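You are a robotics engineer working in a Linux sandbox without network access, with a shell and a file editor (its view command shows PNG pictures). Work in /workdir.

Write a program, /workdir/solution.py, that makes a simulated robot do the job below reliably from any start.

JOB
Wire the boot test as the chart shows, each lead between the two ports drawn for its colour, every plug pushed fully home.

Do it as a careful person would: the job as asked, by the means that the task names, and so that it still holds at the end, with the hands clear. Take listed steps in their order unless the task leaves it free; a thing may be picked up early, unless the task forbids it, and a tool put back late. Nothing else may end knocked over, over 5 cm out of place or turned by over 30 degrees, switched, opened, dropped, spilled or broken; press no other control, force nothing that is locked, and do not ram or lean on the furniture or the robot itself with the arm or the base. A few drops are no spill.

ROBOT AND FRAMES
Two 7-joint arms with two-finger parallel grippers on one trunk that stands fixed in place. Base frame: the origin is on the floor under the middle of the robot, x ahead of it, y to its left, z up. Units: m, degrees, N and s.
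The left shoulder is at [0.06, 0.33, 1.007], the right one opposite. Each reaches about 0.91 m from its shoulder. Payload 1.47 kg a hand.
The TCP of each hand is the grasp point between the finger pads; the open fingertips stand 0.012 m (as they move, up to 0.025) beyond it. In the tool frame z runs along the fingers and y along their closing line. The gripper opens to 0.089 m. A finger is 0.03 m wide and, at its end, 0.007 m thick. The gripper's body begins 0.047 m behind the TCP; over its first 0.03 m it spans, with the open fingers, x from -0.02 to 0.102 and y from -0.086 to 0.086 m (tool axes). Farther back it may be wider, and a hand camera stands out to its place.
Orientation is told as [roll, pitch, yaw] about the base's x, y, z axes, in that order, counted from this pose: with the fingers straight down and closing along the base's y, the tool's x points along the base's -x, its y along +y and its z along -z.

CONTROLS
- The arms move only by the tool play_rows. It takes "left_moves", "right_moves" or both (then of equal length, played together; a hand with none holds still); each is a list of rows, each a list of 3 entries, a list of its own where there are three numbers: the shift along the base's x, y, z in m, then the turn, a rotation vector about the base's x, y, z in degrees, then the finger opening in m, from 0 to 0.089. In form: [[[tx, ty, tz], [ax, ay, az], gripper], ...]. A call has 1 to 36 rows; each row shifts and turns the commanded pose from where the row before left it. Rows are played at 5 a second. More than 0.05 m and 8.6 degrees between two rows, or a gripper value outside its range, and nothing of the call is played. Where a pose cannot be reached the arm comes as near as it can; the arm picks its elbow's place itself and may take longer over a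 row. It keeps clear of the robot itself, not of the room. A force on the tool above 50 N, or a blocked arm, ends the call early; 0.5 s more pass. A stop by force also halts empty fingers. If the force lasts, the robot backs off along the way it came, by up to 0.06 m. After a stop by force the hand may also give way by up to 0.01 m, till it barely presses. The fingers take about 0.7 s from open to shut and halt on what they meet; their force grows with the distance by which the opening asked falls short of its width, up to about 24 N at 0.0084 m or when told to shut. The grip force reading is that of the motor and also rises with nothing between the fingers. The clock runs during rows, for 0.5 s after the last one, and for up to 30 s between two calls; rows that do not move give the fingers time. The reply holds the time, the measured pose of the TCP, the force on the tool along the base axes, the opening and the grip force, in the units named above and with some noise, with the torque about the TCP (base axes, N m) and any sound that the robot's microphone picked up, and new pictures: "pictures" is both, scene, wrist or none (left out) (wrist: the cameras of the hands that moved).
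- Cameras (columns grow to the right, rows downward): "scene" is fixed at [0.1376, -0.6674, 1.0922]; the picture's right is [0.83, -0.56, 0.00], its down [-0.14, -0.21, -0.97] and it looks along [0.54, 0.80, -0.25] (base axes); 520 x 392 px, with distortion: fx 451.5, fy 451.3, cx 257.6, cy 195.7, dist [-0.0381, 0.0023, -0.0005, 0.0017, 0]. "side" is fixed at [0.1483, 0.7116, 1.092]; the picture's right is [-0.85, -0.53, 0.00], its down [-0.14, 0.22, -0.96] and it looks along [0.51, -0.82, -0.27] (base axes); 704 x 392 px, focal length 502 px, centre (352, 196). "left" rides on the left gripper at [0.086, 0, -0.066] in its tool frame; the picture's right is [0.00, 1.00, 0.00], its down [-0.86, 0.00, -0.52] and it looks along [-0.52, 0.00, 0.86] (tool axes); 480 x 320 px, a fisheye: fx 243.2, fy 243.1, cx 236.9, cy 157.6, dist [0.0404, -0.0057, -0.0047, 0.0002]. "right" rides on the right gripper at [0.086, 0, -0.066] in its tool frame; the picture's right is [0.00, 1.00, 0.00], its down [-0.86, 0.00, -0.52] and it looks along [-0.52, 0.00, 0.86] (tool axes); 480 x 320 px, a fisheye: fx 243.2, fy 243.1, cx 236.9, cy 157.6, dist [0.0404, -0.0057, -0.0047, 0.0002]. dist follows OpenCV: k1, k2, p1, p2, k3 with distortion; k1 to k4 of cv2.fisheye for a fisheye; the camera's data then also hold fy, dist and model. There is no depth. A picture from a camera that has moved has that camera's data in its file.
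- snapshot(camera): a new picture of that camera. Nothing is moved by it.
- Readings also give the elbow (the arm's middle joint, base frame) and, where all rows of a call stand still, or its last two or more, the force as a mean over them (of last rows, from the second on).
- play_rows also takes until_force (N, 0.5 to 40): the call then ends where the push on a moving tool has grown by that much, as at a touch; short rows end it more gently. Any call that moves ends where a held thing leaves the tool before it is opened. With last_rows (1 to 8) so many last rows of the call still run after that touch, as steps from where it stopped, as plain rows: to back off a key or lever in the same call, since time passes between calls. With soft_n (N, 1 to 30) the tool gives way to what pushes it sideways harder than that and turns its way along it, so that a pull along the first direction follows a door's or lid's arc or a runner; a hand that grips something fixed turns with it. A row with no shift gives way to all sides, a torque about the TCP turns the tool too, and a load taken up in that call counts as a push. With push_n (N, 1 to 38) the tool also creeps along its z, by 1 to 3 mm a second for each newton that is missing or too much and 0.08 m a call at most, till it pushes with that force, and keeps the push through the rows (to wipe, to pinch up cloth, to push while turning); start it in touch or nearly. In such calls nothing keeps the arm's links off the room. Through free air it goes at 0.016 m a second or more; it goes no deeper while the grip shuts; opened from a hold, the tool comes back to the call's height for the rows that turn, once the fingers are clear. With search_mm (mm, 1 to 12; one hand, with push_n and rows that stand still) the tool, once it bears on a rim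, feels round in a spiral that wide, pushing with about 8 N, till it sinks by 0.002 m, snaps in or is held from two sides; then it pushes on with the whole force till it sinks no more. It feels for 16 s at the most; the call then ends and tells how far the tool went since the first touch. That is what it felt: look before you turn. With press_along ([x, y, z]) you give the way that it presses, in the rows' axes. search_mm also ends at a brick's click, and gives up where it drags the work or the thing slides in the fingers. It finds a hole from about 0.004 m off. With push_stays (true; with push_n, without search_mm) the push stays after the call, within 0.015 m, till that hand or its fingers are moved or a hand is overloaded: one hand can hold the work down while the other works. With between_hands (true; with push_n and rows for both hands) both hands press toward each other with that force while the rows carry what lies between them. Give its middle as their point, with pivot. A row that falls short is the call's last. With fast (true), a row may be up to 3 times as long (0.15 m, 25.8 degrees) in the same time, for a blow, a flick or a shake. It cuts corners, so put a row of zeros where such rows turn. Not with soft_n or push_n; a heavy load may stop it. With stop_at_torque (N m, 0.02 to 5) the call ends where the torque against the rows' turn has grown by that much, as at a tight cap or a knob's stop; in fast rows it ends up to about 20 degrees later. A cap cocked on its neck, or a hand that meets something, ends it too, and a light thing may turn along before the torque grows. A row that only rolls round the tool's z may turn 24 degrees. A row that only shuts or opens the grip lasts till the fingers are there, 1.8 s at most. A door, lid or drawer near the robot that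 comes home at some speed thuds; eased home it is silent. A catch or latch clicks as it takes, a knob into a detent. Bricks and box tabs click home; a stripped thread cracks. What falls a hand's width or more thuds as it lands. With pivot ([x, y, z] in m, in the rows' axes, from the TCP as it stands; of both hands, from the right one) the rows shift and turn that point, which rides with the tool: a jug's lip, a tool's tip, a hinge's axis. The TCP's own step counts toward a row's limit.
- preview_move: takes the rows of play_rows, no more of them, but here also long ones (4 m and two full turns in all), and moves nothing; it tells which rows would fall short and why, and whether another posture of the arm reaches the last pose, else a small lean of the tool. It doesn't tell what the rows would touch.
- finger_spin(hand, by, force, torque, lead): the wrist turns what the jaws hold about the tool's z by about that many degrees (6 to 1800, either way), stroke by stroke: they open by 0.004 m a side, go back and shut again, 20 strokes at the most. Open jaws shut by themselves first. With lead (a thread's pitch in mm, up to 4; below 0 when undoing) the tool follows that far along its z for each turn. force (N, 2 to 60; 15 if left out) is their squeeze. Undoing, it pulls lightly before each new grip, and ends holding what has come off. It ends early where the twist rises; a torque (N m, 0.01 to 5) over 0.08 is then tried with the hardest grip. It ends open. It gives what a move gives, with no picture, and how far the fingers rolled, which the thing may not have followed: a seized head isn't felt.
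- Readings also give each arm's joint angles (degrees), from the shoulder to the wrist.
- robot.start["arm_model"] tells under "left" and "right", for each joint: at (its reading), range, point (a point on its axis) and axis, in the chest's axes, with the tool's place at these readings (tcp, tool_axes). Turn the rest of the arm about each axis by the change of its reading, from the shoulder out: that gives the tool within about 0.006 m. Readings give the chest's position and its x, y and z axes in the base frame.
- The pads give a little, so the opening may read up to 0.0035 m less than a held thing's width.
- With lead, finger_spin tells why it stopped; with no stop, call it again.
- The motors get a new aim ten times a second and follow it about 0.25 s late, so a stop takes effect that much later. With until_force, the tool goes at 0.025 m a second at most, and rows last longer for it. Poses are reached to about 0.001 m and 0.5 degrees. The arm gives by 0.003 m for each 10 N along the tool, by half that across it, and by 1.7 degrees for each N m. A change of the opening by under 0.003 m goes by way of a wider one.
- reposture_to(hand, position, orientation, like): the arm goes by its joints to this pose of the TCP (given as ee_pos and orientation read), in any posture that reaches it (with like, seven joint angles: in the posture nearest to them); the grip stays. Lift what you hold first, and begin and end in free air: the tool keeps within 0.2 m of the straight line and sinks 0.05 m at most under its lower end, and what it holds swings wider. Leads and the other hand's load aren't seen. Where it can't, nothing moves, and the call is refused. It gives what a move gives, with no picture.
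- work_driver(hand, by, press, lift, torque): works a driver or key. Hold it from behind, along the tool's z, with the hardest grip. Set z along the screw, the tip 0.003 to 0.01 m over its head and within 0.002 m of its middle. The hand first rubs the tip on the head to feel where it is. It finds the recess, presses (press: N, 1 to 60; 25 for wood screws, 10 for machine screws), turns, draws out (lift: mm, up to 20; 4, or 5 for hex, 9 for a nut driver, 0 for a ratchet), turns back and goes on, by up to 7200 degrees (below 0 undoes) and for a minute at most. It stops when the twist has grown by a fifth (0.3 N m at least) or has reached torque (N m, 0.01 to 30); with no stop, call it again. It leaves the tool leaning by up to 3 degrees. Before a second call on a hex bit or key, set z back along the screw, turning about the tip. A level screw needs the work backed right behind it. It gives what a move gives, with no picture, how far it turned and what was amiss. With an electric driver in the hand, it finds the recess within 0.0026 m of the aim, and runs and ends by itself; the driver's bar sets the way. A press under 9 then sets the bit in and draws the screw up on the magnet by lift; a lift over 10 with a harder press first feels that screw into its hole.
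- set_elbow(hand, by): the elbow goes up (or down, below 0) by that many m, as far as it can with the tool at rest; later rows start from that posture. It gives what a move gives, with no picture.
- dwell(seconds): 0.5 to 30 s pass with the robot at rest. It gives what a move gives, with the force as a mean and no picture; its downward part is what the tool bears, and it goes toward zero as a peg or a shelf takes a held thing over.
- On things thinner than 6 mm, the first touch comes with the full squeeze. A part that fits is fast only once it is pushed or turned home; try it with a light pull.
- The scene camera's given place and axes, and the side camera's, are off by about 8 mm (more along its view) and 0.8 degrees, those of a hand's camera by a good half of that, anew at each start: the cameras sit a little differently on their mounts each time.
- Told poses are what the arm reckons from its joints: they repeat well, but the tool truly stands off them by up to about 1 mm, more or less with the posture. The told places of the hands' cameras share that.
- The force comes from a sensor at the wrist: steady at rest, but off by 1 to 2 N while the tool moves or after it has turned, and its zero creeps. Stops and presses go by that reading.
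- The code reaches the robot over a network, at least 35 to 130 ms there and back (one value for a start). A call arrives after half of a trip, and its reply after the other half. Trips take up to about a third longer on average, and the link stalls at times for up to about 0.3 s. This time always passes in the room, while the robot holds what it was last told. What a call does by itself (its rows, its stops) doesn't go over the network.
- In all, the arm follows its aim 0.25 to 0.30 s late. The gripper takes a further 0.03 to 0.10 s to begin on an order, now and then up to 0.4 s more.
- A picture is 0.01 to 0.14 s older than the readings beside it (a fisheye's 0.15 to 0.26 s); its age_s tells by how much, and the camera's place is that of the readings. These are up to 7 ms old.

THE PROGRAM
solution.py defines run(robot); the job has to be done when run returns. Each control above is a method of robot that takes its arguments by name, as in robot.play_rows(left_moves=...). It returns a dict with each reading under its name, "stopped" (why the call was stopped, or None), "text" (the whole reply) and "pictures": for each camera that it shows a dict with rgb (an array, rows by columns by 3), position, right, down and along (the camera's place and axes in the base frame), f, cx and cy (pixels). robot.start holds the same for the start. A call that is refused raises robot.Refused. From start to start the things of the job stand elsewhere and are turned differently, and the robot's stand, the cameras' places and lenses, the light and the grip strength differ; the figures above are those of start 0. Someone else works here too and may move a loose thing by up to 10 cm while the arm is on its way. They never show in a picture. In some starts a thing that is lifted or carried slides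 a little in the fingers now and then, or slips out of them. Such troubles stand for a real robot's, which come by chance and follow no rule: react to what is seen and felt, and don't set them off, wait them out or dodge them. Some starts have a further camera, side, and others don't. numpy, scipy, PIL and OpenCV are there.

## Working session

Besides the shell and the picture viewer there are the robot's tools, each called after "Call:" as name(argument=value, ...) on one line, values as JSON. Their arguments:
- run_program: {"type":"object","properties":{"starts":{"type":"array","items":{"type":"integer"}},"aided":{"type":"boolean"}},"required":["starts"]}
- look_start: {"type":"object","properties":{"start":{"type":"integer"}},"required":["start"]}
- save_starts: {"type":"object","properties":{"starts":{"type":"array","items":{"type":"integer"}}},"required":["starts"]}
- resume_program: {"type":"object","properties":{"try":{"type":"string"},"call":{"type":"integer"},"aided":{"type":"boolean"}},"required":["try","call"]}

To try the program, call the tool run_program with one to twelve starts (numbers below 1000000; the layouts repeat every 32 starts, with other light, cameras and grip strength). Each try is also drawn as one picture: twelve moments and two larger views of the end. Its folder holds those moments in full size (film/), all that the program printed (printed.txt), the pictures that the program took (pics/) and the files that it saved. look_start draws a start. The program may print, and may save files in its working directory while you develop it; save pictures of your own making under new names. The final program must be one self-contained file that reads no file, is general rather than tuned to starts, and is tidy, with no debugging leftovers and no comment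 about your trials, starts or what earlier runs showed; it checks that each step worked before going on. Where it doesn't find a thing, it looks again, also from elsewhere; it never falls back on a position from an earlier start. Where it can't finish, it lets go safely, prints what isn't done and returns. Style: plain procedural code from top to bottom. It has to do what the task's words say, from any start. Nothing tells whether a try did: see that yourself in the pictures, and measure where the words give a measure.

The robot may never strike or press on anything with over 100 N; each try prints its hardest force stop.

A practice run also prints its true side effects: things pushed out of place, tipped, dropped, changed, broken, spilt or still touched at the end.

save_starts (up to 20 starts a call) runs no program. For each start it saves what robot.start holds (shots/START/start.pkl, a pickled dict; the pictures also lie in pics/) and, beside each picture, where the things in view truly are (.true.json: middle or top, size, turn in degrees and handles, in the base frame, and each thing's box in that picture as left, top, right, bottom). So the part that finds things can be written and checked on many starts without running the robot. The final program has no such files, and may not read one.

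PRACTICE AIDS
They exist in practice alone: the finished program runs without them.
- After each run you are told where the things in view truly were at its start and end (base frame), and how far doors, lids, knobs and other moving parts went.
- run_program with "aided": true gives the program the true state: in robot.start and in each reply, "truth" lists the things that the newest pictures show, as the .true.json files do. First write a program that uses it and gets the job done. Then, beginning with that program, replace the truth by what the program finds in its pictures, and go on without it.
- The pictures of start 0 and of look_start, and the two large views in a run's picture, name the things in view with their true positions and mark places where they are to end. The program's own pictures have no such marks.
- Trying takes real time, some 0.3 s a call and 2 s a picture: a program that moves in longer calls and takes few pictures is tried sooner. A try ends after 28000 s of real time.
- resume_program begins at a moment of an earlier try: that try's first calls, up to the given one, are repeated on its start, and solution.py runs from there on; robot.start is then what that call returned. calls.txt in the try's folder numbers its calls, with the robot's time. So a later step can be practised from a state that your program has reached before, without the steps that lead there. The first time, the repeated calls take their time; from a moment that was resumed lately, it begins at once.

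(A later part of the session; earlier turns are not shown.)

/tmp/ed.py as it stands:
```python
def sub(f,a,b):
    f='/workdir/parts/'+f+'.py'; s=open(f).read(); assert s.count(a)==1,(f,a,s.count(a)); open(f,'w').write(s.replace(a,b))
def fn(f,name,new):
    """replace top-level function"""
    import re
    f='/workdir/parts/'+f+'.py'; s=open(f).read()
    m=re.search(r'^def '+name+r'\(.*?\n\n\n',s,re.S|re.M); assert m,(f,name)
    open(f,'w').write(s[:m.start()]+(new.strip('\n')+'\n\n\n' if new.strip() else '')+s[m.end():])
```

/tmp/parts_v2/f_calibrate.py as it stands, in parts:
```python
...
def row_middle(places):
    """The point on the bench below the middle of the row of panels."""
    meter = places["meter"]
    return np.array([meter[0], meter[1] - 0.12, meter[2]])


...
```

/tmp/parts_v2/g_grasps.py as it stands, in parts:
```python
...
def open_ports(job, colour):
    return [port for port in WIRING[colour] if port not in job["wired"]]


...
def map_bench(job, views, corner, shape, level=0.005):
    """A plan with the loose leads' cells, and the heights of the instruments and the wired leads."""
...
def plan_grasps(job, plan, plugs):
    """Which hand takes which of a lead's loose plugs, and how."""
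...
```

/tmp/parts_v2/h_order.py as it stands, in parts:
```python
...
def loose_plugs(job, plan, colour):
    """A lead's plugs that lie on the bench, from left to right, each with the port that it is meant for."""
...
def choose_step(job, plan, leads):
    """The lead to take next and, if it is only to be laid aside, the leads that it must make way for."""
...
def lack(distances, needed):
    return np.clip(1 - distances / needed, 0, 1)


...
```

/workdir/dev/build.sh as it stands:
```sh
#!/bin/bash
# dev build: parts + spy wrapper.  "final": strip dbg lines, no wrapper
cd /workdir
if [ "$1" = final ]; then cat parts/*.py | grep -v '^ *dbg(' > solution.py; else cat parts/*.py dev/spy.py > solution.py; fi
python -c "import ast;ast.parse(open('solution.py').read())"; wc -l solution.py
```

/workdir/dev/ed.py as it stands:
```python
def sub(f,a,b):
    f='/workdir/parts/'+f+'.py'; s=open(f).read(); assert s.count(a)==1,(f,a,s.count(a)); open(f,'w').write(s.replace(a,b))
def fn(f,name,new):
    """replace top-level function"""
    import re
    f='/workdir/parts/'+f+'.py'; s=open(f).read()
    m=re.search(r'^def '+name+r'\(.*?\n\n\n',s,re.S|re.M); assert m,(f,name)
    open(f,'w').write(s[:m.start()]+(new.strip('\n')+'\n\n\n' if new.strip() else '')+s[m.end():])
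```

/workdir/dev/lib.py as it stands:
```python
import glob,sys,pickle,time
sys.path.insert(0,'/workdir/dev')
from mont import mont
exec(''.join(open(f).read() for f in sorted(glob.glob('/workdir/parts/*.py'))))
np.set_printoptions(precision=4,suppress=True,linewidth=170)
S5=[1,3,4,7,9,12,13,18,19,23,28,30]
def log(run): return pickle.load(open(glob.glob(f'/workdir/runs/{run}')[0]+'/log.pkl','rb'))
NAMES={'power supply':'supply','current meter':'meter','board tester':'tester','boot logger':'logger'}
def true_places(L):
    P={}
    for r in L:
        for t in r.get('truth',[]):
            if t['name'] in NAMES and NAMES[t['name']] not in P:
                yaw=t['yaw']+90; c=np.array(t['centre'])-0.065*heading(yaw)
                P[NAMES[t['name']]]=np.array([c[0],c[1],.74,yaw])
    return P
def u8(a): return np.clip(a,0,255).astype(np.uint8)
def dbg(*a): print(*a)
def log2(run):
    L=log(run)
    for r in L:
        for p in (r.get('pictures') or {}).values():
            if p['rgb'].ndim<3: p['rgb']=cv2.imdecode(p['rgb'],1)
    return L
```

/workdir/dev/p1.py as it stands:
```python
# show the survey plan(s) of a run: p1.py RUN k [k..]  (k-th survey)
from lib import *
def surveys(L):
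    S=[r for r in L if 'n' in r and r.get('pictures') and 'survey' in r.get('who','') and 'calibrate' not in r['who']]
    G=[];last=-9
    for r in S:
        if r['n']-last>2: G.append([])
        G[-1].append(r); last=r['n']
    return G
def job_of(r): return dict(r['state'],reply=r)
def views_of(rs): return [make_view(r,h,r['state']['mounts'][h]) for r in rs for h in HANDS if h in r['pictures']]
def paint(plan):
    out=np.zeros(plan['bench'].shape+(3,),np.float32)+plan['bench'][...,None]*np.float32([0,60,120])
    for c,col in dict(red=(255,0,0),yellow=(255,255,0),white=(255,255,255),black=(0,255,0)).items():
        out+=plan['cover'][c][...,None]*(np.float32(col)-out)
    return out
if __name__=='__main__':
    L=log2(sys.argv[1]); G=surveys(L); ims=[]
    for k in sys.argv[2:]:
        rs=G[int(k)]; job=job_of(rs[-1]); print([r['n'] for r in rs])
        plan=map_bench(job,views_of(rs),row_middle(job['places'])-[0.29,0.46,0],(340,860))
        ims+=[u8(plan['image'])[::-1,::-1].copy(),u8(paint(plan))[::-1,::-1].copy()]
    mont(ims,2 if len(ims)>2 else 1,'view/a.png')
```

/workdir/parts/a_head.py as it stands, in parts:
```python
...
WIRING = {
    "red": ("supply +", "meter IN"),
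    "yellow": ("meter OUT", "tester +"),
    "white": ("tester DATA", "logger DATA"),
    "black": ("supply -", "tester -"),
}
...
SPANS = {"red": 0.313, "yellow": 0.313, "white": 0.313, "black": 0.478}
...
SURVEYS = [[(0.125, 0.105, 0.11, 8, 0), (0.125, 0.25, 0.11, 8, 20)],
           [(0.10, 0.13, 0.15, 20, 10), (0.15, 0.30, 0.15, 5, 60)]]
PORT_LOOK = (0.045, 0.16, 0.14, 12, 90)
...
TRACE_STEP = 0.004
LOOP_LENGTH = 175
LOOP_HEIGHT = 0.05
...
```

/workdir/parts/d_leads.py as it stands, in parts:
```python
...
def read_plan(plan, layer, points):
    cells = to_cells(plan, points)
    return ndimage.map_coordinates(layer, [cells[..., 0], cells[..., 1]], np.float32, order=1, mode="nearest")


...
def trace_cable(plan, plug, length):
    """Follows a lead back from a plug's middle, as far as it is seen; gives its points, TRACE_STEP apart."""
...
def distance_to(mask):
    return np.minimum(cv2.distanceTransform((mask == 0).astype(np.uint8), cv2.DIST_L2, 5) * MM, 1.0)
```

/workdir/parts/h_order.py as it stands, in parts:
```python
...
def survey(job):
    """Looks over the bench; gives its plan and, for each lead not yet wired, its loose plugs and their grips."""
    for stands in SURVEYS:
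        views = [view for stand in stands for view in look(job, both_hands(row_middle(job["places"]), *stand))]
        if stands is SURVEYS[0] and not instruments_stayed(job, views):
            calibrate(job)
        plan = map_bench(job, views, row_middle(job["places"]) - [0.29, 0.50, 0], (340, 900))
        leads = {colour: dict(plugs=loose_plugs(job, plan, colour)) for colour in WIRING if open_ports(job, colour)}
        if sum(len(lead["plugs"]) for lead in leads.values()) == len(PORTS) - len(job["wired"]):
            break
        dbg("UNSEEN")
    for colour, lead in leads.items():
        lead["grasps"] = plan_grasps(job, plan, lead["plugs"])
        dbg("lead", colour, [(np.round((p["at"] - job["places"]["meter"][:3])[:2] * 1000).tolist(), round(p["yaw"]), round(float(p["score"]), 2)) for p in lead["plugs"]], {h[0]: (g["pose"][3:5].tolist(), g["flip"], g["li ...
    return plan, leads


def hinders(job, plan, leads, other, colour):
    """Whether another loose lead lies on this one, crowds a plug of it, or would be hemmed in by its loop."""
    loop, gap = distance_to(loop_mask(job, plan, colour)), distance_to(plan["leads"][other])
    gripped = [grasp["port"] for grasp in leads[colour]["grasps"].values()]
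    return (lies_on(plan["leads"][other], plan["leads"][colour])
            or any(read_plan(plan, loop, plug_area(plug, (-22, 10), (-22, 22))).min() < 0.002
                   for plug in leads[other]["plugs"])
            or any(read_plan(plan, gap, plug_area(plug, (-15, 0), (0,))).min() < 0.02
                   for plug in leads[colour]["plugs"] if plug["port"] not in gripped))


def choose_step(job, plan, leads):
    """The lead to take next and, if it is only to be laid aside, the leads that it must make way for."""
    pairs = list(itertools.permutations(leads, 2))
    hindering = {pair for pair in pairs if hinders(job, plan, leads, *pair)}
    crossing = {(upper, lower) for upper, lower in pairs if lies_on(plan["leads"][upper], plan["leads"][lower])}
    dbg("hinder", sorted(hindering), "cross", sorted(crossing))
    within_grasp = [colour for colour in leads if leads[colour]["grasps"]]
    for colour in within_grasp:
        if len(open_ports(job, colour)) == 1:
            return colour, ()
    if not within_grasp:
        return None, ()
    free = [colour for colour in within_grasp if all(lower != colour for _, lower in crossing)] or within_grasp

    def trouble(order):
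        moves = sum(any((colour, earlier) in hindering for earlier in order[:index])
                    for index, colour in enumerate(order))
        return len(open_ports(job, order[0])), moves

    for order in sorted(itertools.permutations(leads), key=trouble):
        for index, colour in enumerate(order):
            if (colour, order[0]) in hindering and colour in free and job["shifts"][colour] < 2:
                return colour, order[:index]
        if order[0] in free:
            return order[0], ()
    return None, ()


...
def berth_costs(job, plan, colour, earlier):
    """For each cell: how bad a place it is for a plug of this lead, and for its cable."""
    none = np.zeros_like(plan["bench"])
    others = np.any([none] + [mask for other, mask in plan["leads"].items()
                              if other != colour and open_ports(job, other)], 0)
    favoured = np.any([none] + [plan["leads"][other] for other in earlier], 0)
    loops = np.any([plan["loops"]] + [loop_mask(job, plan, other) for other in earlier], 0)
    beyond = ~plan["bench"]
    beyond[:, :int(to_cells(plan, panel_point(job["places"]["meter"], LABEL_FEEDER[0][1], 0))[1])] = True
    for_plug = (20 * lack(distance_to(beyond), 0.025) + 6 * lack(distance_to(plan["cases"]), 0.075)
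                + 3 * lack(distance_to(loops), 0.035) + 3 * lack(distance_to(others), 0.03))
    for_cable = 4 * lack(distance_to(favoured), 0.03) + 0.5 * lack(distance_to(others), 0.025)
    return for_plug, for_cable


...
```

View /workdir/view/a.png

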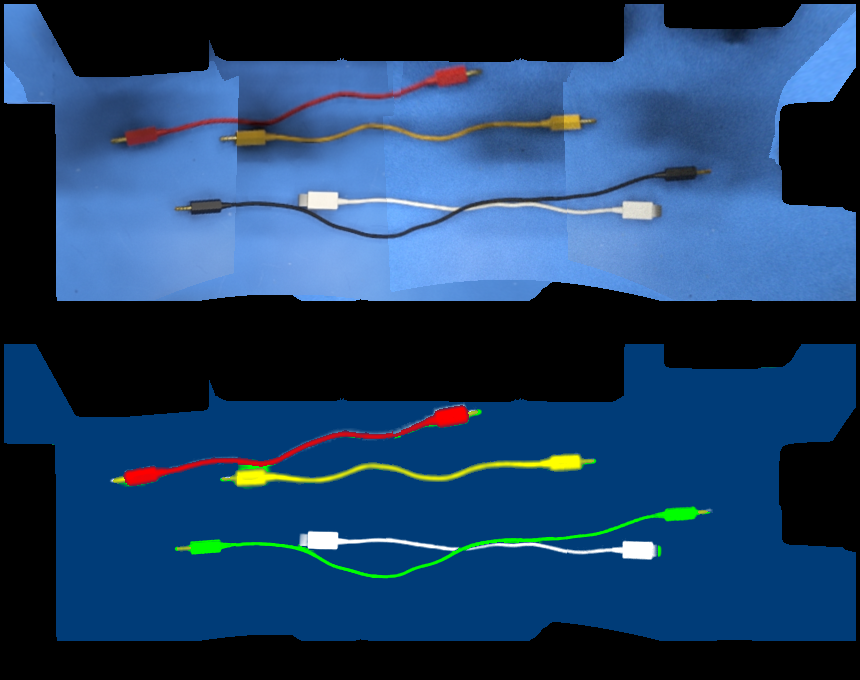

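```bash
cd /workdir/dev; python - <<'E'
from ed import *
fn('d_leads','covers','''
def middle_line(plan, plugs):
    """Points along a lead, 1 mm apart, as traced from its loose plugs."""
    paths = [trace_cable(plan, plug, 1.1 * SPANS[plug["colour"]] / len(plugs)) for plug in plugs]
    steps = [np.linspace(first, last, 4, endpoint=False) for path in paths for first, last in zip(path, path[1:])]
    return np.reshape(steps, (-1, 3))


def lies_on(plan, leads, upper, lower):
    """Whether one lead lies on another: where the two meet, it hides more of the other than it is hidden."""
    def shown(top, bottom):
        line = leads[bottom]["line"]
        meeting = line[cKDTree(leads[top]["line"]).query(line)[0] < 0.008]
        return read_plan(plan, plan["cover"][top] * plan["leads"][top], meeting).sum()

    return shown(upper, lower) > max(shown(lower, upper), 0.5)
''')
sub('h_order','''        lead["grasps"] = plan_grasps(job, plan, lead["plugs"])
''','''        lead.update(line=middle_line(plan, lead["plugs"]), grasps=plan_grasps(job, plan, lead["plugs"]))
''')
sub('h_order','lies_on(plan["leads"][other], plan["leads"][colour])','lies_on(plan, leads, other, colour)')
sub('h_order','{(upper, lower) for upper, lower in pairs if lies_on(plan["leads"][upper], plan["leads"][lower])}','{pair for pair in pairs if lies_on(plan, leads, *pair)}')
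sub('h_order','''    for_plug = (20 * lack(distance_to(beyond), 0.025) + 6 * lack(distance_to(plan["cases"]), 0.075)
                + 3 * lack(distance_to(loops), 0.035) + 3 * lack(distance_to(others), 0.03))''','''    for_plug = (20 * lack(distance_to(beyond), 0.025) + 3 * lack(distance_to(beyond), 0.05)
                + 6 * lack(distance_to(plan["cases"]), 0.075)
                + 3 * lack(distance_to(loops), 0.035) + 3 * lack(distance_to(others), 0.03))''')
sub('a_head','LOOP_LENGTH = 175','LOOP_LENGTH = 160')
sub('a_head','[(0.10, 0.13, 0.15, 20, 10), (0.15, 0.30, 0.15, 5, 60)]','[(0.16, 0.13, 0.14, 10, 10), (0.15, 0.30, 0.15, 5, 60)]')
E
cat > v3.py <<'E'
# offline: survey + choose_step on logged surveys
from p1 import *
import lib
lib.dbg=lambda *a: None if a[0]=='lead' else print('  ',*a)
for a in sys.argv[1:]:
    run,k=a.split(':'); rs=surveys(log2(run))[int(k)][:2]; job=job_of(rs[-1]); job.setdefault('stuck',0); job.setdefault('shifts',dict.fromkeys(WIRING,0))
    t=time.time()
    plan=map_bench(job,views_of(rs),row_middle(job['places'])-[0.29,0.50,0],(340,900))
    leads={c:dict(plugs=loose_plugs(job,plan,c)) for c in WIRING if open_ports(job,c)}
    for c,l in leads.items(): l.update(line=middle_line(plan,l['plugs']),grasps=plan_grasps(job,plan,l['plugs']))
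    print(a,{c[0]:''.join(h[0] for h in l['grasps']) for c,l in leads.items()},choose_step(job,plan,leads),round(time.time()-t,1))
E
python v3.py 010_start{2,3,7}:0 012_start7:2; python -c "
import numpy as np
from scipy.spatial import cKDTree
print(cKDTree(np.zeros((0,3))).query(np.ones((2,3))), cKDTree(np.ones((2,3))).query(np.zeros((0,3))))
from scipy import ndimage
print(ndimage.map_coordinates(np.ones((3,3)),[np.zeros(0),np.zeros(0)],np.float32,order=1).sum())"; cd ..; dev/build.sh
```

```text
   hinder [('black', 'red'), ('black', 'white'), ('red', 'black'), ('white', 'black'), ('white', 'yellow'), ('yellow', 'black'), ('yellow', 'red'), ('yellow', 'white')] cross [('black', 'white')]
010_start2:0 {'r': 'lr', 'y': 'lr', 'w': 'lr', 'b': 'lr'} ('yellow', ('red', 'white')) 2.8
   hinder [('red', 'black'), ('red', 'white'), ('white', 'black'), ('white', 'red'), ('yellow', 'black'), ('yellow', 'red'), ('yellow', 'white')] cross [('white', 'red'), ('yellow', 'red')]
010_start3:0 {'r': 'lr', 'y': 'lr', 'w': 'lr', 'b': 'lr'} ('yellow', ()) 3.3
   hinder [('black', 'red'), ('black', 'white'), ('red', 'black'), ('white', 'black'), ('white', 'red'), ('white', 'yellow'), ('yellow', 'black')] cross [('black', 'red'), ('white', 'yellow')]
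010_start7:0 {'r': 'lr', 'y': 'lr', 'w': 'l', 'b': 'lr'} ('black', ('white', 'red', 'yellow')) 3.2
   hinder [('red', 'black'), ('white', 'black'), ('white', 'yellow'), ('yellow', 'black')] cross [('white', 'black'), ('white', 'yellow')]
012_start7:2 {'r': 'lr', 'y': 'lr', 'w': 'r', 'b': 'lr'} ('red', ()) 3.5
(array([inf, inf]), array([0, 0])) (array([], dtype=float64), array([], dtype=int64))
0.0
1334 solution.py
```

Call:
run_program(starts=[12,13,14,15,16,17,18,19,20,21], aided=true)

```text
start 12: the program ran to its end; ended at 717 s after 331 calls; force stops 0; side effects: none; picture: runs/013_start12/film.png
truly, at the start (base frame, m): red lead middle [0.644, 0.052, 0.743]; red plug middle [0.633, 0.217, 0.746], turned 1.0 degrees; red plug middle [0.673, -0.111, 0.75], turned -165.0 degrees; yellow lead middle [0.672, -0.102, 0.742]; yellow plug middle [0.675, 0.064, 0.746], turned -1.0 degrees; yellow plug middle [0.668, -0.268, 0.746], turned 179.0 degrees; white lead middle [0.626, -0.04, 0.742]; white plug middle [0.607, 0.122, 0.744], turned 8.0 degrees; white plug middle [0.649, -0.2, 0.744], turned -169.0 degrees; black lead middle [0.574, -0.056, 0.742]; black plug middle [0.584, 0.189, 0.746], turned -2.0 degrees; black plug middle [0.564, -0.302, 0.746], turned 178.0 degrees; address label middle [0.73, -0.385, 0.815], turned -90.0 degrees; boot logger middle [0.765, -0.231, 0.788], turned -90.0 degrees; board tester middle [0.765, -0.091, 0.782], turned -90.0 degrees
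truly, at the end (base frame, m): red lead middle [0.599, 0.127, 0.772]; red plug middle [0.693, 0.167, 0.782], turned -90.0 degrees; red plug middle [0.693, 0.09, 0.782], turned -90.0 degrees; yellow lead middle [0.599, -0.006, 0.77]; yellow plug middle [0.693, 0.034, 0.782], turned -90.0 degrees; yellow plug middle [0.693, -0.037, 0.782], turned -90.0 degrees; white lead middle [0.556, -0.197, 0.755]; white plug middle [0.552, -0.086, 0.745], turned -47.0 degrees; white plug middle [0.69, -0.231, 0.781], turned -89.0 degrees; black lead middle [0.588, 0.062, 0.759]; black plug middle [0.693, 0.223, 0.782], turned -90.0 degrees; black plug middle [0.693, -0.091, 0.782], turned -90.0 degrees; address label middle [0.73, -0.385, 0.815], turned -90.0 degrees; power supply middle [0.765, 0.195, 0.795], turned -90.0 degrees; boot logger middle [0.766, -0.231, 0.788], turned -90.0 degrees; current meter middle [0.765, 0.062, 0.788], turned -90.0 degrees
truly, parts that move: brown mailer left inner wall turns from 90 (shut) to 0 (open) degrees: -0 at the start, -0 to -0 on the way, -0 at the end; brown mailer left wall top turns from 90 (shut) to 0 (open) degrees: -0 at the start, -0 to -0 on the way, -0 at the end; brown mailer left front ear turns from 90 (shut) to 0 (open) degrees: -0 at the start, -0 to -0 on the way, -0 at the end; brown mailer left outer wall turns from 90 (shut) to 0 (open) degrees: -0 at the start, -0 to -0 on the way, -0 at the end
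Not done: no plug is home in tester DATA.

start 13: the program ran to its end; ended at 466 s after 225 calls; force stops 0; side effects: none; picture: runs/013_start13/film.png
truly, at the start (base frame, m): red lead middle [0.512, 0.116, 0.744]; red plug middle [0.517, 0.282, 0.746], turned 1.0 degrees; red plug middle [0.469, -0.042, 0.746], turned 154.0 degrees; yellow lead middle [0.543, -0.009, 0.742]; yellow plug middle [0.574, 0.154, 0.746], turned -11.0 degrees; yellow plug middle [0.511, -0.172, 0.746], turned 168.0 degrees; white lead middle [0.492, -0.098, 0.742]; white plug middle [0.489, 0.065, 0.744], turned 0.0 degrees; white plug middle [0.496, -0.261, 0.744], turned -179.0 degrees; black lead middle [0.465, -0.019, 0.743]; black plug middle [0.533, 0.216, 0.746], turned -12.0 degrees; black plug middle [0.423, -0.263, 0.746], turned 167.0 degrees; boot logger middle [0.658, -0.198, 0.788], turned -100.0 degrees; address label middle [0.63, -0.335, 0.815], turned -90.0 degrees; power supply middle [0.665, 0.245, 0.795], turned -90.0 degrees; board tester middle [0.665, -0.041, 0.782], turned -90.0 degrees
truly, at the end (base frame, m): red lead middle [0.499, 0.181, 0.77]; red plug middle [0.593, 0.217, 0.782], turned -90.0 degrees; red plug middle [0.593, 0.14, 0.782], turned -90.0 degrees; yellow lead middle [0.524, 0.008, 0.765]; yellow plug middle [0.593, 0.084, 0.782], turned 90.0 degrees; yellow plug middle [0.592, 0.013, 0.782], turned 91.0 degrees; white lead middle [0.513, -0.102, 0.769]; white plug middle [0.589, -0.095, 0.782], turned -91.0 degrees; white plug middle [0.583, -0.183, 0.782], turned -103.0 degrees; black lead middle [0.488, 0.114, 0.76]; black plug middle [0.593, 0.273, 0.782], turned -90.0 degrees; black plug middle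 [0.593, -0.041, 0.782], turned -90.0 degrees; boot logger middle [0.658, -0.198, 0.788], turned -100.0 degrees; address label middle [0.63, -0.335, 0.815], turned -90.0 degrees; power supply middle [0.665, 0.245, 0.795], turned -90.0 degrees; current meter middle [0.665, 0.112, 0.788], turned -90.0 degrees
truly, parts that move: brown mailer left inner wall turns from 90 (shut) to 0 (open) degrees: -0 at the start, -0 to -0 on the way, -0 at the end; brown mailer left wall top turns from 90 (shut) to 0 (open) degrees: -0 at the start, -0 to -0 on the way, -0 at the end; brown mailer left front ear turns from 90 (shut) to 0 (open) degrees: -0 at the start, -0 to -0 on the way, -0 at the end; brown mailer left outer wall turns from 90 (shut) to 0 (open) degrees: -0 at the start, -0 to -0 on the way, -0 at the end
All eight plugs are home.

start 14: the program ran to its end; ended at 477 s after 242 calls; force stops 0; side effects: none; picture: runs/013_start14/film.png
truly, at the start (base frame, m): red lead middle [0.644, 0.115, 0.742]; red plug middle [0.644, 0.281, 0.746], turned 0.0 degrees; red plug middle [0.644, -0.051, 0.746], turned 180.0 degrees; yellow lead middle [0.583, 0.05, 0.742]; yellow plug middle [0.557, 0.214, 0.746], turned 9.0 degrees; yellow plug middle [0.61, -0.114, 0.746], turned -171.0 degrees; white lead middle [0.522, -0.095, 0.742]; white plug middle [0.531, 0.067, 0.744], turned -3.0 degrees; white plug middle [0.513, -0.258, 0.744], turned 177.0 degrees; black lead middle [0.521, -0.063, 0.743]; black plug middle [0.505, 0.182, 0.746], turned 7.0 degrees; black plug middle [0.561, -0.307, 0.746], turned -173.0 degrees; boot logger middle [0.724, -0.197, 0.788], turned -105.0 degrees; address label middle [0.73, -0.335, 0.815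], turned -90.0 degrees; brown mailer left inner wall middle [0.597, -0.427, 0.741], turned to -0.0 degrees (shut 90.0, open 0.0); brown mailer left wall top middle [0.597, -0.459, 0.741], turned to -0.0 degrees (shut 90.0, open 0.0)
truly, at the end (base frame, m): red lead middle [0.599, 0.183, 0.769]; red plug middle [0.693, 0.218, 0.782], turned -90.0 degrees; red plug middle [0.693, 0.14, 0.782], turned -90.0 degrees; yellow lead middle [0.599, 0.043, 0.77]; yellow plug middle [0.693, 0.084, 0.782], turned -90.0 degrees; yellow plug middle [0.693, 0.013, 0.782], turned -90.0 degrees; white lead middle [0.582, -0.117, 0.769]; white plug middle [0.688, -0.095, 0.782], turned -92.0 degrees; white plug middle [0.651, -0.177, 0.781], turned -104.0 degrees; black lead middle [0.587, 0.113, 0.76]; black plug middle [0.693, 0.274, 0.782], turned -90.0 degrees; black plug middle [0.693, -0.041, 0.782], turned -90.0 degrees; boot logger middle [0.724, -0.197, 0.788], turned -105.0 degrees; address label middle [0.73, -0.335, 0.815], turned -90.0 degrees; power supply middle [0.766, 0.245, 0.795], turned -90.0 degrees; current meter middle [0.765, 0.112, 0.788], turned -90.0 degrees
truly, parts that move: brown mailer left inner wall turns from 90 (shut) to 0 (open) degrees: -0 at the start, -0 to -0 on the way, -0 at the end; brown mailer left wall top turns from 90 (shut) to 0 (open) degrees: -0 at the start, -0 to -0 on the way, -0 at the end; brown mailer left front ear turns from 90 (shut) to 0 (open) degrees: -0 at the start, -0 to -0 on the way, -0 at the end; brown mailer left outer wall turns from 90 (shut) to 0 (open) degrees: -0 at the start, -0 to -0 on the way, -0 at the end
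All eight plugs are home.

start 15: the program ran to its end; ended at 443 s after 218 calls; force stops 0; side effects: none; picture: runs/013_start15/film.png
truly, at the start (base frame, m): red lead middle [0.628, 0.132, 0.742]; red plug middle [0.618, 0.297, 0.746], turned 3.0 degrees; red plug middle [0.638, -0.034, 0.746], turned -177.0 degrees; yellow lead middle [0.617, -0.03, 0.742]; yellow plug middle [0.616, 0.135, 0.746], turned 1.0 degrees; yellow plug middle [0.619, -0.196, 0.746], turned -179.0 degrees; white lead middle [0.546, -0.063, 0.742]; white plug middle [0.533, 0.099, 0.744], turned 4.0 degrees; white plug middle [0.558, -0.225, 0.744], turned -176.0 degrees; black lead middle [0.502, 0.034, 0.742]; black plug middle [0.526, 0.279, 0.746], turned -6.0 degrees; black plug middle [0.479, -0.211, 0.746], turned 174.0 degrees; boot logger middle [0.724, -0.194, 0.788], turned -101.0 degrees; power supply middle [0.763, 0.252, 0.795], turned -90.0 degrees; address label middle [0.73, -0.335, 0.815], turned -90.0 degrees; current meter middle [0.765, 0.112, 0.788], turned -90.0 degrees
truly, at the end (base frame, m): red lead middle [0.598, 0.186, 0.77]; red plug middle [0.691, 0.225, 0.782], turned -90.0 degrees; red plug middle [0.693, 0.14, 0.782], turned -90.0 degrees; yellow lead middle [0.599, 0.043, 0.77]; yellow plug middle [0.693, 0.084, 0.782], turned -90.0 degrees; yellow plug middle [0.693, 0.013, 0.782], turned -90.0 degrees; white lead middle [0.581, -0.119, 0.771]; white plug middle [0.688, -0.095, 0.782], turned -92.0 degrees; white plug middle [0.649, -0.179, 0.782], turned -101.0 degrees; black lead middle [0.59, 0.115, 0.759]; black plug middle [0.691, 0.28, 0.782], turned -90.0 degrees; black plug middle [0.692, -0.041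, 0.782], turned -90.0 degrees; boot logger middle [0.724, -0.194, 0.788], turned -101.0 degrees; address label middle [0.73, -0.335, 0.815], turned -90.0 degrees; power supply middle [0.763, 0.252, 0.795], turned -90.0 degrees; current meter middle [0.765, 0.112, 0.788], turned -90.0 degrees
truly, parts that move: brown mailer left inner wall turns from 90 (shut) to 0 (open) degrees: -0 at the start, -0 to -0 on the way, -0 at the end; brown mailer left wall top turns from 90 (shut) to 0 (open) degrees: -0 at the start, -0 to -0 on the way, -0 at the end; brown mailer left front ear turns from 90 (shut) to 0 (open) degrees: -0 at the start, -0 to -0 on the way, -0 at the end; brown mailer left outer wall turns from 90 (shut) to 0 (open) degrees: -0 at the start, -0 to -0 on the way, -0 at the end
All eight plugs are home.

start 16: the program ran to its end; ended at 581 s after 291 calls; force stops 0; side effects: none; picture: runs/013_start16/film.png
truly, at the start (base frame, m): red lead middle [0.589, 0.035, 0.742]; red plug middle [0.589, 0.201, 0.746], turned 0.0 degrees; red plug middle [0.589, -0.131, 0.746], turned -180.0 degrees; yellow lead middle [0.566, -0.059, 0.742]; yellow plug middle [0.55, 0.106, 0.746], turned 5.0 degrees; yellow plug middle [0.582, -0.224, 0.746], turned -175.0 degrees; white lead middle [0.51, -0.116, 0.742]; white plug middle [0.496, 0.046, 0.744], turned 5.0 degrees; white plug middle [0.524, -0.278, 0.744], turned -175.0 degrees; black lead middle [0.495, -0.004, 0.742]; black plug middle [0.535, 0.238, 0.746], turned -7.0 degrees; black plug middle [0.474, -0.25, 0.746], turned 173.0 degrees; address label middle [0.68, -0.385, 0.815], turned -90.0 degrees; boot logger middle [0.715, -0.231, 0.788], turned -90.0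 degrees; board tester middle [0.715, -0.091, 0.782], turned -90.0 degrees; brown mailer left inner wall middle [0.547, -0.477, 0.741], turned to -0.0 degrees (shut 90.0, open 0.0)
truly, at the end (base frame, m): red lead middle [0.549, 0.132, 0.77]; red plug middle [0.643, 0.167, 0.782], turned -90.0 degrees; red plug middle [0.643, 0.09, 0.782], turned -90.0 degrees; yellow lead middle [0.549, -0.007, 0.769]; yellow plug middle [0.643, 0.034, 0.782], turned -90.0 degrees; yellow plug middle [0.643, -0.037, 0.782], turned -90.0 degrees; white lead middle [0.549, -0.187, 0.77]; white plug middle [0.639, -0.145, 0.782], turned -90.0 degrees; white plug middle [0.639, -0.231, 0.782], turned -90.0 degrees; black lead middle [0.537, 0.063, 0.759]; black plug middle [0.643, 0.223, 0.782], turned -90.0 degrees; black plug middle [0.643, -0.091, 0.782], turned -90.0 degrees; address label middle [0.68, -0.385, 0.815], turned -90.0 degrees; boot logger middle [0.715, -0.231, 0.788], turned -90.0 degrees; power supply middle [0.715, 0.195, 0.795], turned -90.0 degrees; current meter middle [0.715, 0.062, 0.788], turned -90.0 degrees
truly, parts that move: brown mailer left inner wall turns from 90 (shut) to 0 (open) degrees: -0 at the start, -0 to -0 on the way, -0 at the end; brown mailer left wall top turns from 90 (shut) to 0 (open) degrees: -0 at the start, -0 to -0 on the way, -0 at the end; brown mailer left front ear turns from 90 (shut) to 0 (open) degrees: -0 at the start, -0 to -0 on the way, -0 at the end; brown mailer left outer wall turns from 90 (shut) to 0 (open) degrees: -0 at the start, -0 to -0 on the way, -0 at the end
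All eight plugs are home.

start 17: the program ran to its end; ended at 410 s after 202 calls; force stops 0; side effects: none; picture: runs/013_start17/film.png
truly, at the start (base frame, m): red lead middle [0.588, 0.161, 0.742]; red plug middle [0.58, 0.326, 0.746], turned 3.0 degrees; red plug middle [0.598, -0.005, 0.746], turned -175.0 degrees; yellow lead middle [0.519, -0.053, 0.742]; yellow plug middle [0.486, 0.11, 0.746], turned 8.0 degrees; yellow plug middle [0.541, -0.217, 0.746], turned -178.0 degrees; white lead middle [0.542, 0.052, 0.745]; white plug middle [0.569, 0.211, 0.744], turned -4.0 degrees; white plug middle [0.493, -0.102, 0.745], turned 161.0 degrees; black lead middle [0.572, 0.009, 0.742]; black plug middle [0.504, 0.248, 0.746], turned 15.0 degrees; black plug middle [0.634, -0.23, 0.746], turned -163.0 degrees; address label middle [0.68, -0.285, 0.815], turned -90.0 degrees; boot logger middle [0.715, -0.131, 0.788], turned -90.0 degrees; board tester middle [0.715, 0.009, 0.782], turned -90.0 degrees; brown mailer left inner wall middle [0.547, -0.377, 0.741], turned to -0.0 degrees (shut 90.0, open 0.0)
truly, at the end (base frame, m): red lead middle [0.542, 0.233, 0.768]; red plug middle [0.628, 0.272, 0.782], turned -91.0 degrees; red plug middle [0.643, 0.19, 0.782], turned -90.0 degrees; yellow lead middle [0.55, 0.092, 0.77]; yellow plug middle [0.644, 0.134, 0.782], turned -90.0 degrees; yellow plug middle [0.643, 0.062, 0.782], turned -90.0 degrees; white lead middle [0.549, -0.087, 0.771]; white plug middle [0.64, -0.046, 0.782], turned -90.0 degrees; white plug middle [0.639, -0.131, 0.782], turned -90.0 degrees; black lead middle [0.534, 0.164, 0.759]; black plug middle [0.63, 0.328, 0.782], turned -91.0 degrees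; black plug middle [0.643, 0.008, 0.782], turned -90.0 degrees; power supply middle [0.701, 0.298, 0.795], turned -91.0 degrees; address label middle [0.68, -0.285, 0.815], turned -90.0 degrees; boot logger middle [0.715, -0.131, 0.788], turned -90.0 degrees; current meter middle [0.716, 0.162, 0.788], turned -90.0 degrees
truly, parts that move: brown mailer left inner wall turns from 90 (shut) to 0 (open) degrees: -0 at the start, -0 to -0 on the way, -0 at the end; brown mailer left wall top turns from 90 (shut) to 0 (open) degrees: -0 at the start, -0 to -0 on the way, -0 at the end; brown mailer left front ear turns from 90 (shut) to 0 (open) degrees: -0 at the start, -0 to -0 on the way, -0 at the end; brown mailer left outer wall turns from 90 (shut) to 0 (open) degrees: -0 at the start, -0 to -0 on the way, -0 at the end
All eight plugs are home.

start 18: the program ran to its end; ended at 552 s after 271 calls; force stops 0; side effects: none; picture: runs/013_start18/film.png
truly, at the start (base frame, m): red lead middle [0.656, -0.08, 0.742]; red plug middle [0.668, 0.086, 0.746], turned -4.0 degrees; red plug middle [0.643, -0.245, 0.746], turned 176.0 degrees; yellow lead middle [0.577, -0.261, 0.742]; yellow plug middle [0.592, -0.096, 0.746], turned -2.0 degrees; yellow plug middle [0.56, -0.426, 0.746], turned 175.0 degrees; white lead middle [0.581, -0.068, 0.749]; white plug middle [0.56, 0.092, 0.744], turned 12.0 degrees; white plug middle [0.562, -0.226, 0.745], turned 164.0 degrees; black lead middle [0.564, -0.109, 0.742]; black plug middle [0.603, 0.132, 0.746], turned -8.0 degrees; black plug middle [0.527, -0.351, 0.746], turned 171.0 degrees; power supply middle [0.765, 0.095, 0.795], turned -90.0 degrees; back rest middle [0.725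, 0.325, 0.79], turned -90.0 degrees; current meter middle [0.765, -0.038, 0.788], turned -90.0 degrees
truly, at the end (base frame, m): red lead middle [0.599, 0.032, 0.769]; red plug middle [0.693, 0.067, 0.782], turned -90.0 degrees; red plug middle [0.693, -0.01, 0.782], turned -90.0 degrees; yellow lead middle [0.601, -0.112, 0.763]; yellow plug middle [0.693, -0.066, 0.782], turned -91.0 degrees; yellow plug middle [0.693, -0.137, 0.782], turned -90.0 degrees; white lead middle [0.603, -0.298, 0.764]; white plug middle [0.689, -0.245, 0.782], turned -90.0 degrees; white plug middle [0.689, -0.331, 0.782], turned -90.0 degrees; black lead middle [0.587, -0.037, 0.76]; black plug middle [0.693, 0.123, 0.782], turned -90.0 degrees; black plug middle [0.693, -0.191, 0.782], turned -90.0 degrees; address label middle [0.73, -0.485, 0.815], turned -90.0 degrees; power supply middle [0.765, 0.095, 0.795], turned -90.0 degrees; boot logger middle [0.765, -0.331, 0.788], turned -90.0 degrees; current meter middle [0.765, -0.038, 0.788], turned -90.0 degrees
truly, parts that move: brown mailer left inner wall turns from 90 (shut) to 0 (open) degrees: -0 at the start, -0 to -0 on the way, -0 at the end; brown mailer left wall top turns from 90 (shut) to 0 (open) degrees: -0 at the start, -0 to -0 on the way, -0 at the end; brown mailer left outer wall turns from 90 (shut) to 0 (open) degrees: -0 at the start, -0 to -0 on the way, -0 at the end
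All eight plugs are home.

start 19: the program ran to its end; ended at 644 s after 319 calls; force stops 0; side effects: none; picture: runs/013_start19/film.png
truly, at the start (base frame, m): red lead middle [0.548, 0.04, 0.746]; red plug middle [0.52, 0.199, 0.746], turned -4.0 degrees; red plug middle [0.616, -0.11, 0.746], turned -157.0 degrees; yellow lead middle [0.569, -0.054, 0.747]; yellow plug middle [0.598, 0.103, 0.746], turned -23.0 degrees; yellow plug middle [0.613, -0.209, 0.746], turned -154.0 degrees; white lead middle [0.541, -0.117, 0.742]; white plug middle [0.525, 0.044, 0.744], turned 6.0 degrees; white plug middle [0.557, -0.279, 0.744], turned -174.0 degrees; black lead middle [0.49, -0.11, 0.742]; black plug middle [0.481, 0.135, 0.746], turned 2.0 degrees; black plug middle [0.498, -0.356, 0.746], turned -178.0 degrees; power supply middle [0.708, 0.203, 0.795], turned -89.0 degrees; current meter middle [0.715, 0.062, 0.788], turned -90.0 degrees; address label middle [0.68, -0.385, 0.815], turned -90.0 degrees; boot logger middle [0.715, -0.231, 0.788], turned -90.0 degrees
truly, at the end (base frame, m): red lead middle [0.546, 0.131, 0.772]; red plug middle [0.636, 0.174, 0.782], turned -89.0 degrees; red plug middle [0.642, 0.09, 0.782], turned -90.0 degrees; yellow lead middle [0.549, -0.004, 0.771]; yellow plug middle [0.643, 0.034, 0.782], turned -90.0 degrees; yellow plug middle [0.643, -0.037, 0.782], turned -90.0 degrees; white lead middle [0.549, -0.187, 0.772]; white plug middle [0.639, -0.145, 0.782], turned -90.0 degrees; white plug middle [0.639, -0.231, 0.782], turned -90.0 degrees; black lead middle [0.537, 0.064, 0.759]; black plug middle [0.636, 0.23, 0.782], turned -89.0 degrees; black plug middle [0.643, -0.091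, 0.782], turned -90.0 degrees; address label middle [0.68, -0.385, 0.815], turned -90.0 degrees; power supply middle [0.708, 0.203, 0.795], turned -89.0 degrees; boot logger middle [0.715, -0.231, 0.788], turned -90.0 degrees; current meter middle [0.715, 0.062, 0.788], turned -90.0 degrees
truly, parts that move: brown mailer left inner wall turns from 90 (shut) to 0 (open) degrees: -0 at the start, -0 to -0 on the way, -0 at the end; brown mailer left wall top turns from 90 (shut) to 0 (open) degrees: -0 at the start, -0 to -0 on the way, -0 at the end; brown mailer left outer wall turns from 90 (shut) to 0 (open) degrees: -0 at the start, -0 to -0 on the way, -0 at the end; brown mailer left front ear turns from 90 (shut) to 0 (open) degrees: -0 at the start, -0 to -0 on the way, -0 at the end
All eight plugs are home.

start 20: the program ran to its end; ended at 433 s after 215 calls; force stops 0; side effects: none; picture: runs/013_start20/film.png
truly, at the start (base frame, m): red lead middle [0.595, 0.065, 0.744]; red plug middle [0.546, 0.223, 0.746], turned 13.0 degrees; red plug middle [0.648, -0.092, 0.746], turned -165.0 degrees; yellow lead middle [0.596, 0.078, 0.742]; yellow plug middle [0.618, 0.242, 0.746], turned -3.0 degrees; yellow plug middle [0.584, -0.086, 0.746], turned -176.0 degrees; white lead middle [0.557, -0.114, 0.742]; white plug middle [0.537, 0.048, 0.744], turned 7.0 degrees; white plug middle [0.576, -0.275, 0.744], turned -173.0 degrees; black lead middle [0.513, -0.04, 0.742]; black plug middle [0.506, 0.206, 0.746], turned 2.0 degrees; black plug middle [0.521, -0.286, 0.746], turned -178.0 degrees; address label middle [0.73, -0.335, 0.815], turned -90.0 degrees; brown mailer left inner wall middle [0.597, -0.427, 0.741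], turned to -0.0 degrees (shut 90.0, open 0.0); boot logger middle [0.761, -0.19, 0.788], turned -95.0 degrees; brown mailer left wall top middle [0.597, -0.459, 0.741], turned to -0.0 degrees (shut 90.0, open 0.0)
truly, at the end (base frame, m): red lead middle [0.599, 0.182, 0.769]; red plug middle [0.693, 0.217, 0.782], turned -90.0 degrees; red plug middle [0.694, 0.141, 0.782], turned -90.0 degrees; yellow lead middle [0.599, 0.044, 0.77]; yellow plug middle [0.693, 0.085, 0.782], turned -90.0 degrees; yellow plug middle [0.693, 0.013, 0.782], turned -90.0 degrees; white lead middle [0.598, -0.134, 0.769]; white plug middle [0.689, -0.095, 0.782], turned -91.0 degrees; white plug middle [0.687, -0.183, 0.782], turned -95.0 degrees; black lead middle [0.589, 0.113, 0.759]; black plug middle [0.693, 0.273, 0.782], turned -90.0 degrees; black plug middle [0.693, -0.041, 0.782], turned -90.0 degrees; address label middle [0.73, -0.335, 0.815], turned -90.0 degrees; boot logger middle [0.762, -0.19, 0.788], turned -95.0 degrees; power supply middle [0.765, 0.245, 0.795], turned -90.0 degrees; current meter middle [0.766, 0.112, 0.788], turned -90.0 degrees
truly, parts that move: brown mailer left inner wall turns from 90 (shut) to 0 (open) degrees: -0 at the start, -0 to -0 on the way, -0 at the end; brown mailer left wall top turns from 90 (shut) to 0 (open) degrees: -0 at the start, -0 to -0 on the way, -0 at the end; brown mailer left front ear turns from 90 (shut) to 0 (open) degrees: -0 at the start, -0 to -0 on the way, -0 at the end
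All eight plugs are home.

start 21: the program ran to its end; ended at 430 s after 213 calls; force stops 0; side effects: none; picture: runs/013_start21/film.png
truly, at the start (base frame, m): red lead middle [0.547, 0.047, 0.747]; red plug middle [0.514, 0.209, 0.746], turned 3.0 degrees; red plug middle [0.608, -0.106, 0.746], turned -152.0 degrees; yellow lead middle [0.565, 0.065, 0.742]; yellow plug middle [0.581, 0.23, 0.746], turned -7.0 degrees; yellow plug middle [0.549, -0.1, 0.746], turned 174.0 degrees; white lead middle [0.492, -0.126, 0.742]; white plug middle [0.48, 0.036, 0.744], turned 4.0 degrees; white plug middle [0.503, -0.288, 0.744], turned -176.0 degrees; black lead middle [0.457, -0.04, 0.742]; black plug middle [0.456, 0.205, 0.746], turned 0.0 degrees; black plug middle [0.458, -0.287, 0.746], turned -180.0 degrees; address label middle [0.68, -0.335, 0.815], turned -90.0 degrees; boot logger middle [0.708, -0.184, 0.788], turned -92.0 degrees; power supply middle [0.705, 0.25, 0.795], turned -87.0 degrees; current meter middle [0.715, 0.112, 0.788], turned -90.0 degrees
truly, at the end (base frame, m): red lead middle [0.544, 0.176, 0.772]; red plug middle [0.634, 0.218, 0.782], turned -88.0 degrees; red plug middle [0.643, 0.14, 0.782], turned -90.0 degrees; yellow lead middle [0.549, 0.043, 0.77]; yellow plug middle [0.643, 0.084, 0.782], turned -90.0 degrees; yellow plug middle [0.642, 0.013, 0.782], turned -90.0 degrees; white lead middle [0.546, -0.134, 0.765]; white plug middle [0.639, -0.095, 0.782], turned -90.0 degrees; white plug middle [0.632, -0.182, 0.781], turned -92.0 degrees; black lead middle [0.533, 0.111, 0.758]; black plug middle [0.631, 0.274, 0.782], turned -87.0 degrees; black plug middle [0.643, -0.041, 0.782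], turned -90.0 degrees; power supply middle [0.705, 0.25, 0.795], turned -87.0 degrees; boot logger middle [0.708, -0.184, 0.788], turned -92.0 degrees; address label middle [0.68, -0.335, 0.815], turned -90.0 degrees; current meter middle [0.715, 0.112, 0.788], turned -90.0 degrees
truly, parts that move: brown mailer left inner wall turns from 90 (shut) to 0 (open) degrees: -0 at the start, -0 to -0 on the way, -0 at the end; brown mailer left wall top turns from 90 (shut) to 0 (open) degrees: -0 at the start, -0 to -0 on the way, -0 at the end; brown mailer left outer wall turns from 90 (shut) to 0 (open) degrees: -0 at the start, -0 to -0 on the way, -0 at the end; brown mailer left front ear turns from 90 (shut) to 0 (open) degrees: -0 at the start, -0 to -0 on the way, -0 at the end
All eight plugs are home.
```

```bash
cd /workdir; python dev/sum.py '013*'; cat dev/show.py dev/v2.py
```

```text
013_start12 11:r>ywb 37:y 76:w 114:w [116 MISS right] 120:r 160:b>w 176:w [178 MISS right] 182:b 198:b [206 MISS left] 210:b 226:w [228 MISS right] 232:b 273:w [275 MISS right] 285:w [287 MISS right] 297:w [299 MISS right] 309:w [311 MISS right] 321:w [323 MISS right]
013_start13 11:y>rw [20 MISS left] 24:y>rw 40:b>ryw 66:r 106:w 146:y 186:b
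013_start14 11:y 50:r 90:b>w [97 cruise F9] [98 look F9] 116:b>w 142:w 158:w 199:b [217 inhand [-1.5, 0.4, 3.0] -88.0 82 0.0133]
013_start15 11:y>rw 37:r 77:w [90 raise_hands stop stopped in row 6 (left hand): the held thing left ] [90 SHORT] 100:w 139:y 179:b
013_start16 11:y>rw 37:r 76:w>yb [83 cruise F10] [84 look F11] 103:w>yb 129:y 168:b>w 194:w 210:w 252:b
013_start17 11:w 52:b>ry 78:r 124:y 163:b
013_start18 11:w>ryb [25 MISS right] 31:w>ryb 47:r [76 inhand [1.7, 0.3, 0.9] -90.0 90 0.0137] 86:w>yb 112:y 153:b 191:w [204 raise_hands stop stopped in row 6 (left hand): the held thing left ] [204 SHORT] 214:w 250:w
013_start19 11:y>rw 37:b>rwy 63:r 102:w>yb 128:w>yb 154:y 196:b>w 222:w 238:w 280:b
013_start20 11:r 54:w>y 80:y 96:y 135:w 176:b
013_start21 11:r 50:w>y 76:y 92:y 131:w [150 inhand [-1.3, 0.1, -1.3] -89.0 92 0.0172] [163 inhand [-0.5, 0.4, -0.5] -92.0 97 0.0168] 174:b [192 inhand [0.5, 0.7, 2.1] -87.0 90 0.0123]
from lib import *
L=log(sys.argv[1]); a=int(sys.argv[2]) if len(sys.argv)>2 else 0; b=int(sys.argv[3]) if len(sys.argv)>3 else 9999
n=0
for r in L:
    n=r.get('n',n)
    if not a<=n<=b: continue
    if 'note' in r: print('   #',r['note']); continue
    if 'args' not in r or len(sys.argv)>4: continue
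    hs=[h for h in HANDS if h+'_moves' in r['args'] or r['args'].get('hand')==h]
    ex={k:v for k,v in r.items() if not k.startswith(('left_','right_','chest','left joints','right joints')) and k not in ('text','truth','pictures','args','who','call','n','time','state') and v is not None}
    o=[]
    for h in hs:
        p=pose_of({'reply':r},h)
        o.append('%s %.1f %.1f %.1f|%.0f %.0f %.0f F%s g%.1f'%(h[0],*(p[:3]*1000-[0,0,740]),*p[3:],np.round(r[h+'_wrist_force']).astype(int).tolist(),r[h+'_gripper_width']*1000))
    print(n,'/'.join(r['who'].split('/')[-2:]),' '.join(o),'P' if r.get('pictures') else '',str(ex)[:200] if ex else '')
from lib import *
L={r['n']:r for r in log2(sys.argv[1]) if 'n' in r}
ims=[]
for a in sys.argv[3:]:
    n=int(a[:-1]); c={'l':'left','r':'right','s':'scene','d':'side'}[a[-1]]
    im=L[n]['pictures'][c]['rgb']; im=im[::-1,::-1].copy() if c in HANDS else im.copy()
    cv2.putText(im,a,(4,16),0,.5,(255,255,0),1); ims.append(im)
mont(ims,int(sys.argv[2]),'view/a.png')
```

```bash
cd /workdir; python dev/show.py 013_start12 105 120 | cut -c1-260; python dev/show.py 013_start12 182 232 notes | cut -c1-220; python dev/v2.py 013_start12 2 116r 114r 275r 273r
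```

```text
105 cruise/move r 570.2 -413.1 125.4|-0 -0 -45 F[0, 0, 0] g27.3  
106 set_down/move l 607.6 -122.2 79.3|0 -0 -30 F[1, 0, 0] g17.6  
107 set_down/move l 607.7 -122.5 22.5|-0 0 -30 F[1, 0, 1] g17.6  
108 lay_aside/set_down l 608.3 -121.9 4.9|0 -0 -30 F[0, 0, 1] g17.6  
109 release/grip l 608.3 -121.9 4.9|0 -0 -30 F[0, 0, 0] g26.9  
110 release/move l 607.4 -121.3 74.7|0 -0 -30 F[0, 0, 0] g26.9  
111 raise_hands/move l 607.9 -121.9 109.7|0 -0 -30 F[0, 0, 0] g26.9  
112 rest/move l 600.0 142.3 170.1|0 12 20 F[-1, 0, 0] g88.4 r 599.9 -257.4 169.9|0 12 -20 F[0, 0, 0] g88.8  
113 look/move l 574.8 47.3 109.7|0 8 0 F[0, 0, 0] g88.4 r 574.7 -163.5 109.5|-0 8 -0 F[0, 0, 0] g88.8 P 
114 look/move l 575.1 192.3 109.5|-0 8 20 F[-1, 0, 0] g88.4 r 575.4 -306.7 109.7|0 8 -20 F[0, 0, 0] g88.8 P 
   # lead red [([-183.0, 152.0], 89, 0.84), ([-186.0, -162.0], -92, 0.83)] {'l': ([0.0, 0.0], 0, 0, -11), 'r': ([0.0, 0.0], 0, 0, -11)}
   # lead white [([-86.0, -179.0], 7, 0.92)] {'r': ([0.0, 0.0], 0, 0, -11)}
   # lead black [([-116.0, 118.0], 89, 0.76), ([-135.0, -355.0], -91, 0.78)] {'l': ([0.0, 0.0], 0, 0, -11), 'r': ([0.0, 0.0], 0, 0, -11)}
   # hinder [('black', 'red'), ('white', 'black')] cross [('white', 'black')]
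   # HANDLE white ()
115 cruise/move r 606.8 -117.3 124.3|0 -0 7 F[0, 0, 0] g50.0  
116 look/move r 606.8 -117.8 64.8|-0 0 8 F[0, 0, 0] g50.0 P 
   # close right [] []
   # MISS right
117 raise_hands/move r 607.7 -117.1 110.4|-0 0 8 F[0, 0, 0] g50.0  
118 rest/move l 599.9 141.8 170.5|-0 12 20 F[0, 0, 0] g88.4 r 599.7 -258.8 169.6|-0 12 -20 F[0, 0, 0] g88.8  
119 look/move l 575.0 47.8 109.3|0 8 -0 F[0, 0, 0] g88.4 r 574.9 -162.2 109.9|0 8 0 F[0, 0, 0] g88.8 P 
120 look/move l 575.4 192.1 109.5|-0 8 20 F[-1, 0, 0] g88.4 r 575.1 -307.8 109.6|0 8 -20 F[0, 0, 0] g88.8 P 
   # lead red [([-183.0, 152.0], 89, 0.84), ([-185.0, -162.0], -92, 0.83)] {'l': ([0.0, 0.0], 0, 0, -11), 'r': ([0.0, 0.0], 0, 0, -11)}
   # lead white [([-86.0, -178.0], 8, 0.88)] {}
   # lead black [([-117.0, 118.0], 89, 0.76), ([-135.0, -355.0], -91, 0.78)] {'l': ([0.0, 0.0], 0, 0, -11), 'r': ([0.0, 0.0], 0, 0, -11)}
   # hinder [('black', 'red'), ('black', 'white'), ('white', 'black')] cross [('white', 'black')]
   # HANDLE red ()
   # lead white [([-100.0, -175.0], 18, 0.92)] {}
   # lead black [([-119.0, 69.0], 86, 0.77), ([-176.0, -404.0], -96, 0.82)] {'r': ([0.0, 0.0], 0, 0, -11)}
   # hinder [('white', 'black')] cross [('white', 'black')]
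   # HANDLE black ()
   # close right [([0.5235, -0.3412, 0.7463], -96.0, 0.83)] ([0.0, 0.0, -96.0], 0, 0.026, -11)
   # landed [0.142, -0.3606, 0.4359]
   # berth 5.1484 {'right': [0.501, -0.367, 0.742, 0.0, 0.0, -99.132]}
   # lead white [([-109.0, -173.0], 22, 0.91)] {}
   # lead black [([-122.0, 35.0], 83, 0.77), ([-200.0, -437.0], -100, 0.82)] {'l': ([0.0, 0.0], 0, 0, -5), 'r': ([0.0, 0.0], 0, 0, -11)}
   # hinder [('white', 'black')] cross [('white', 'black')]
   # HANDLE black ()
   # close left [([0.5784, 0.0986, 0.7463], 83.0, 0.82)] ([0.0, 0.0, 83.0], 0, 0.026, -11)
   # landed [3.8341, -0.1974, 3.7372]
   # MISS left
   # lead white [([-109.0, -173.0], 22, 0.91)] {}
   # lead black [([-127.0, 35.0], 88, 0.73), ([-200.0, -437.0], -99, 0.82)] {'r': ([0.0, 0.0], 0, 0, -11)}
   # hinder [('white', 'black')] cross [('white', 'black')]
   # HANDLE black ()
   # close right [([0.4995, -0.374, 0.7463], -100.0, 0.82)] ([0.0, 0.0, -100.0], 0, 0.026, -11)
   # landed [0.0762, 0.0522, 0.6357]
   # berth 6.5434 {'right': [0.483, -0.391, 0.741, 0.0, 0.0, -100.4]}
   # lead white [([-118.0, -171.0], 28, 0.9)] {'r': ([0.0, 0.0], 0, 0, -11)}
   # lead black [([-129.0, 11.0], 82, 0.77), ([-218.0, -460.0], -101, 0.83)] {'l': ([0.0, 0.0], 0, 0, -11), 'r': ([0.0, 0.0], 0, 0, -11)}
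   # hinder [('white', 'black')] cross [('white', 'black')]
   # HANDLE white ()
   # close right [] []
   # MISS right
   # lead white [([-118.0, -171.0], 28, 0.89)] {}
   # lead black [([-129.0, 10.0], 83, 0.76), ([-217.0, -460.0], -101, 0.83)] {'l': ([0.0, 0.0], 0, 0, -11), 'r': ([0.0, 0.0], 0, 0, -11)}
   # hinder [('white', 'black')] cross [('white', 'black')]
   # HANDLE black ()
```

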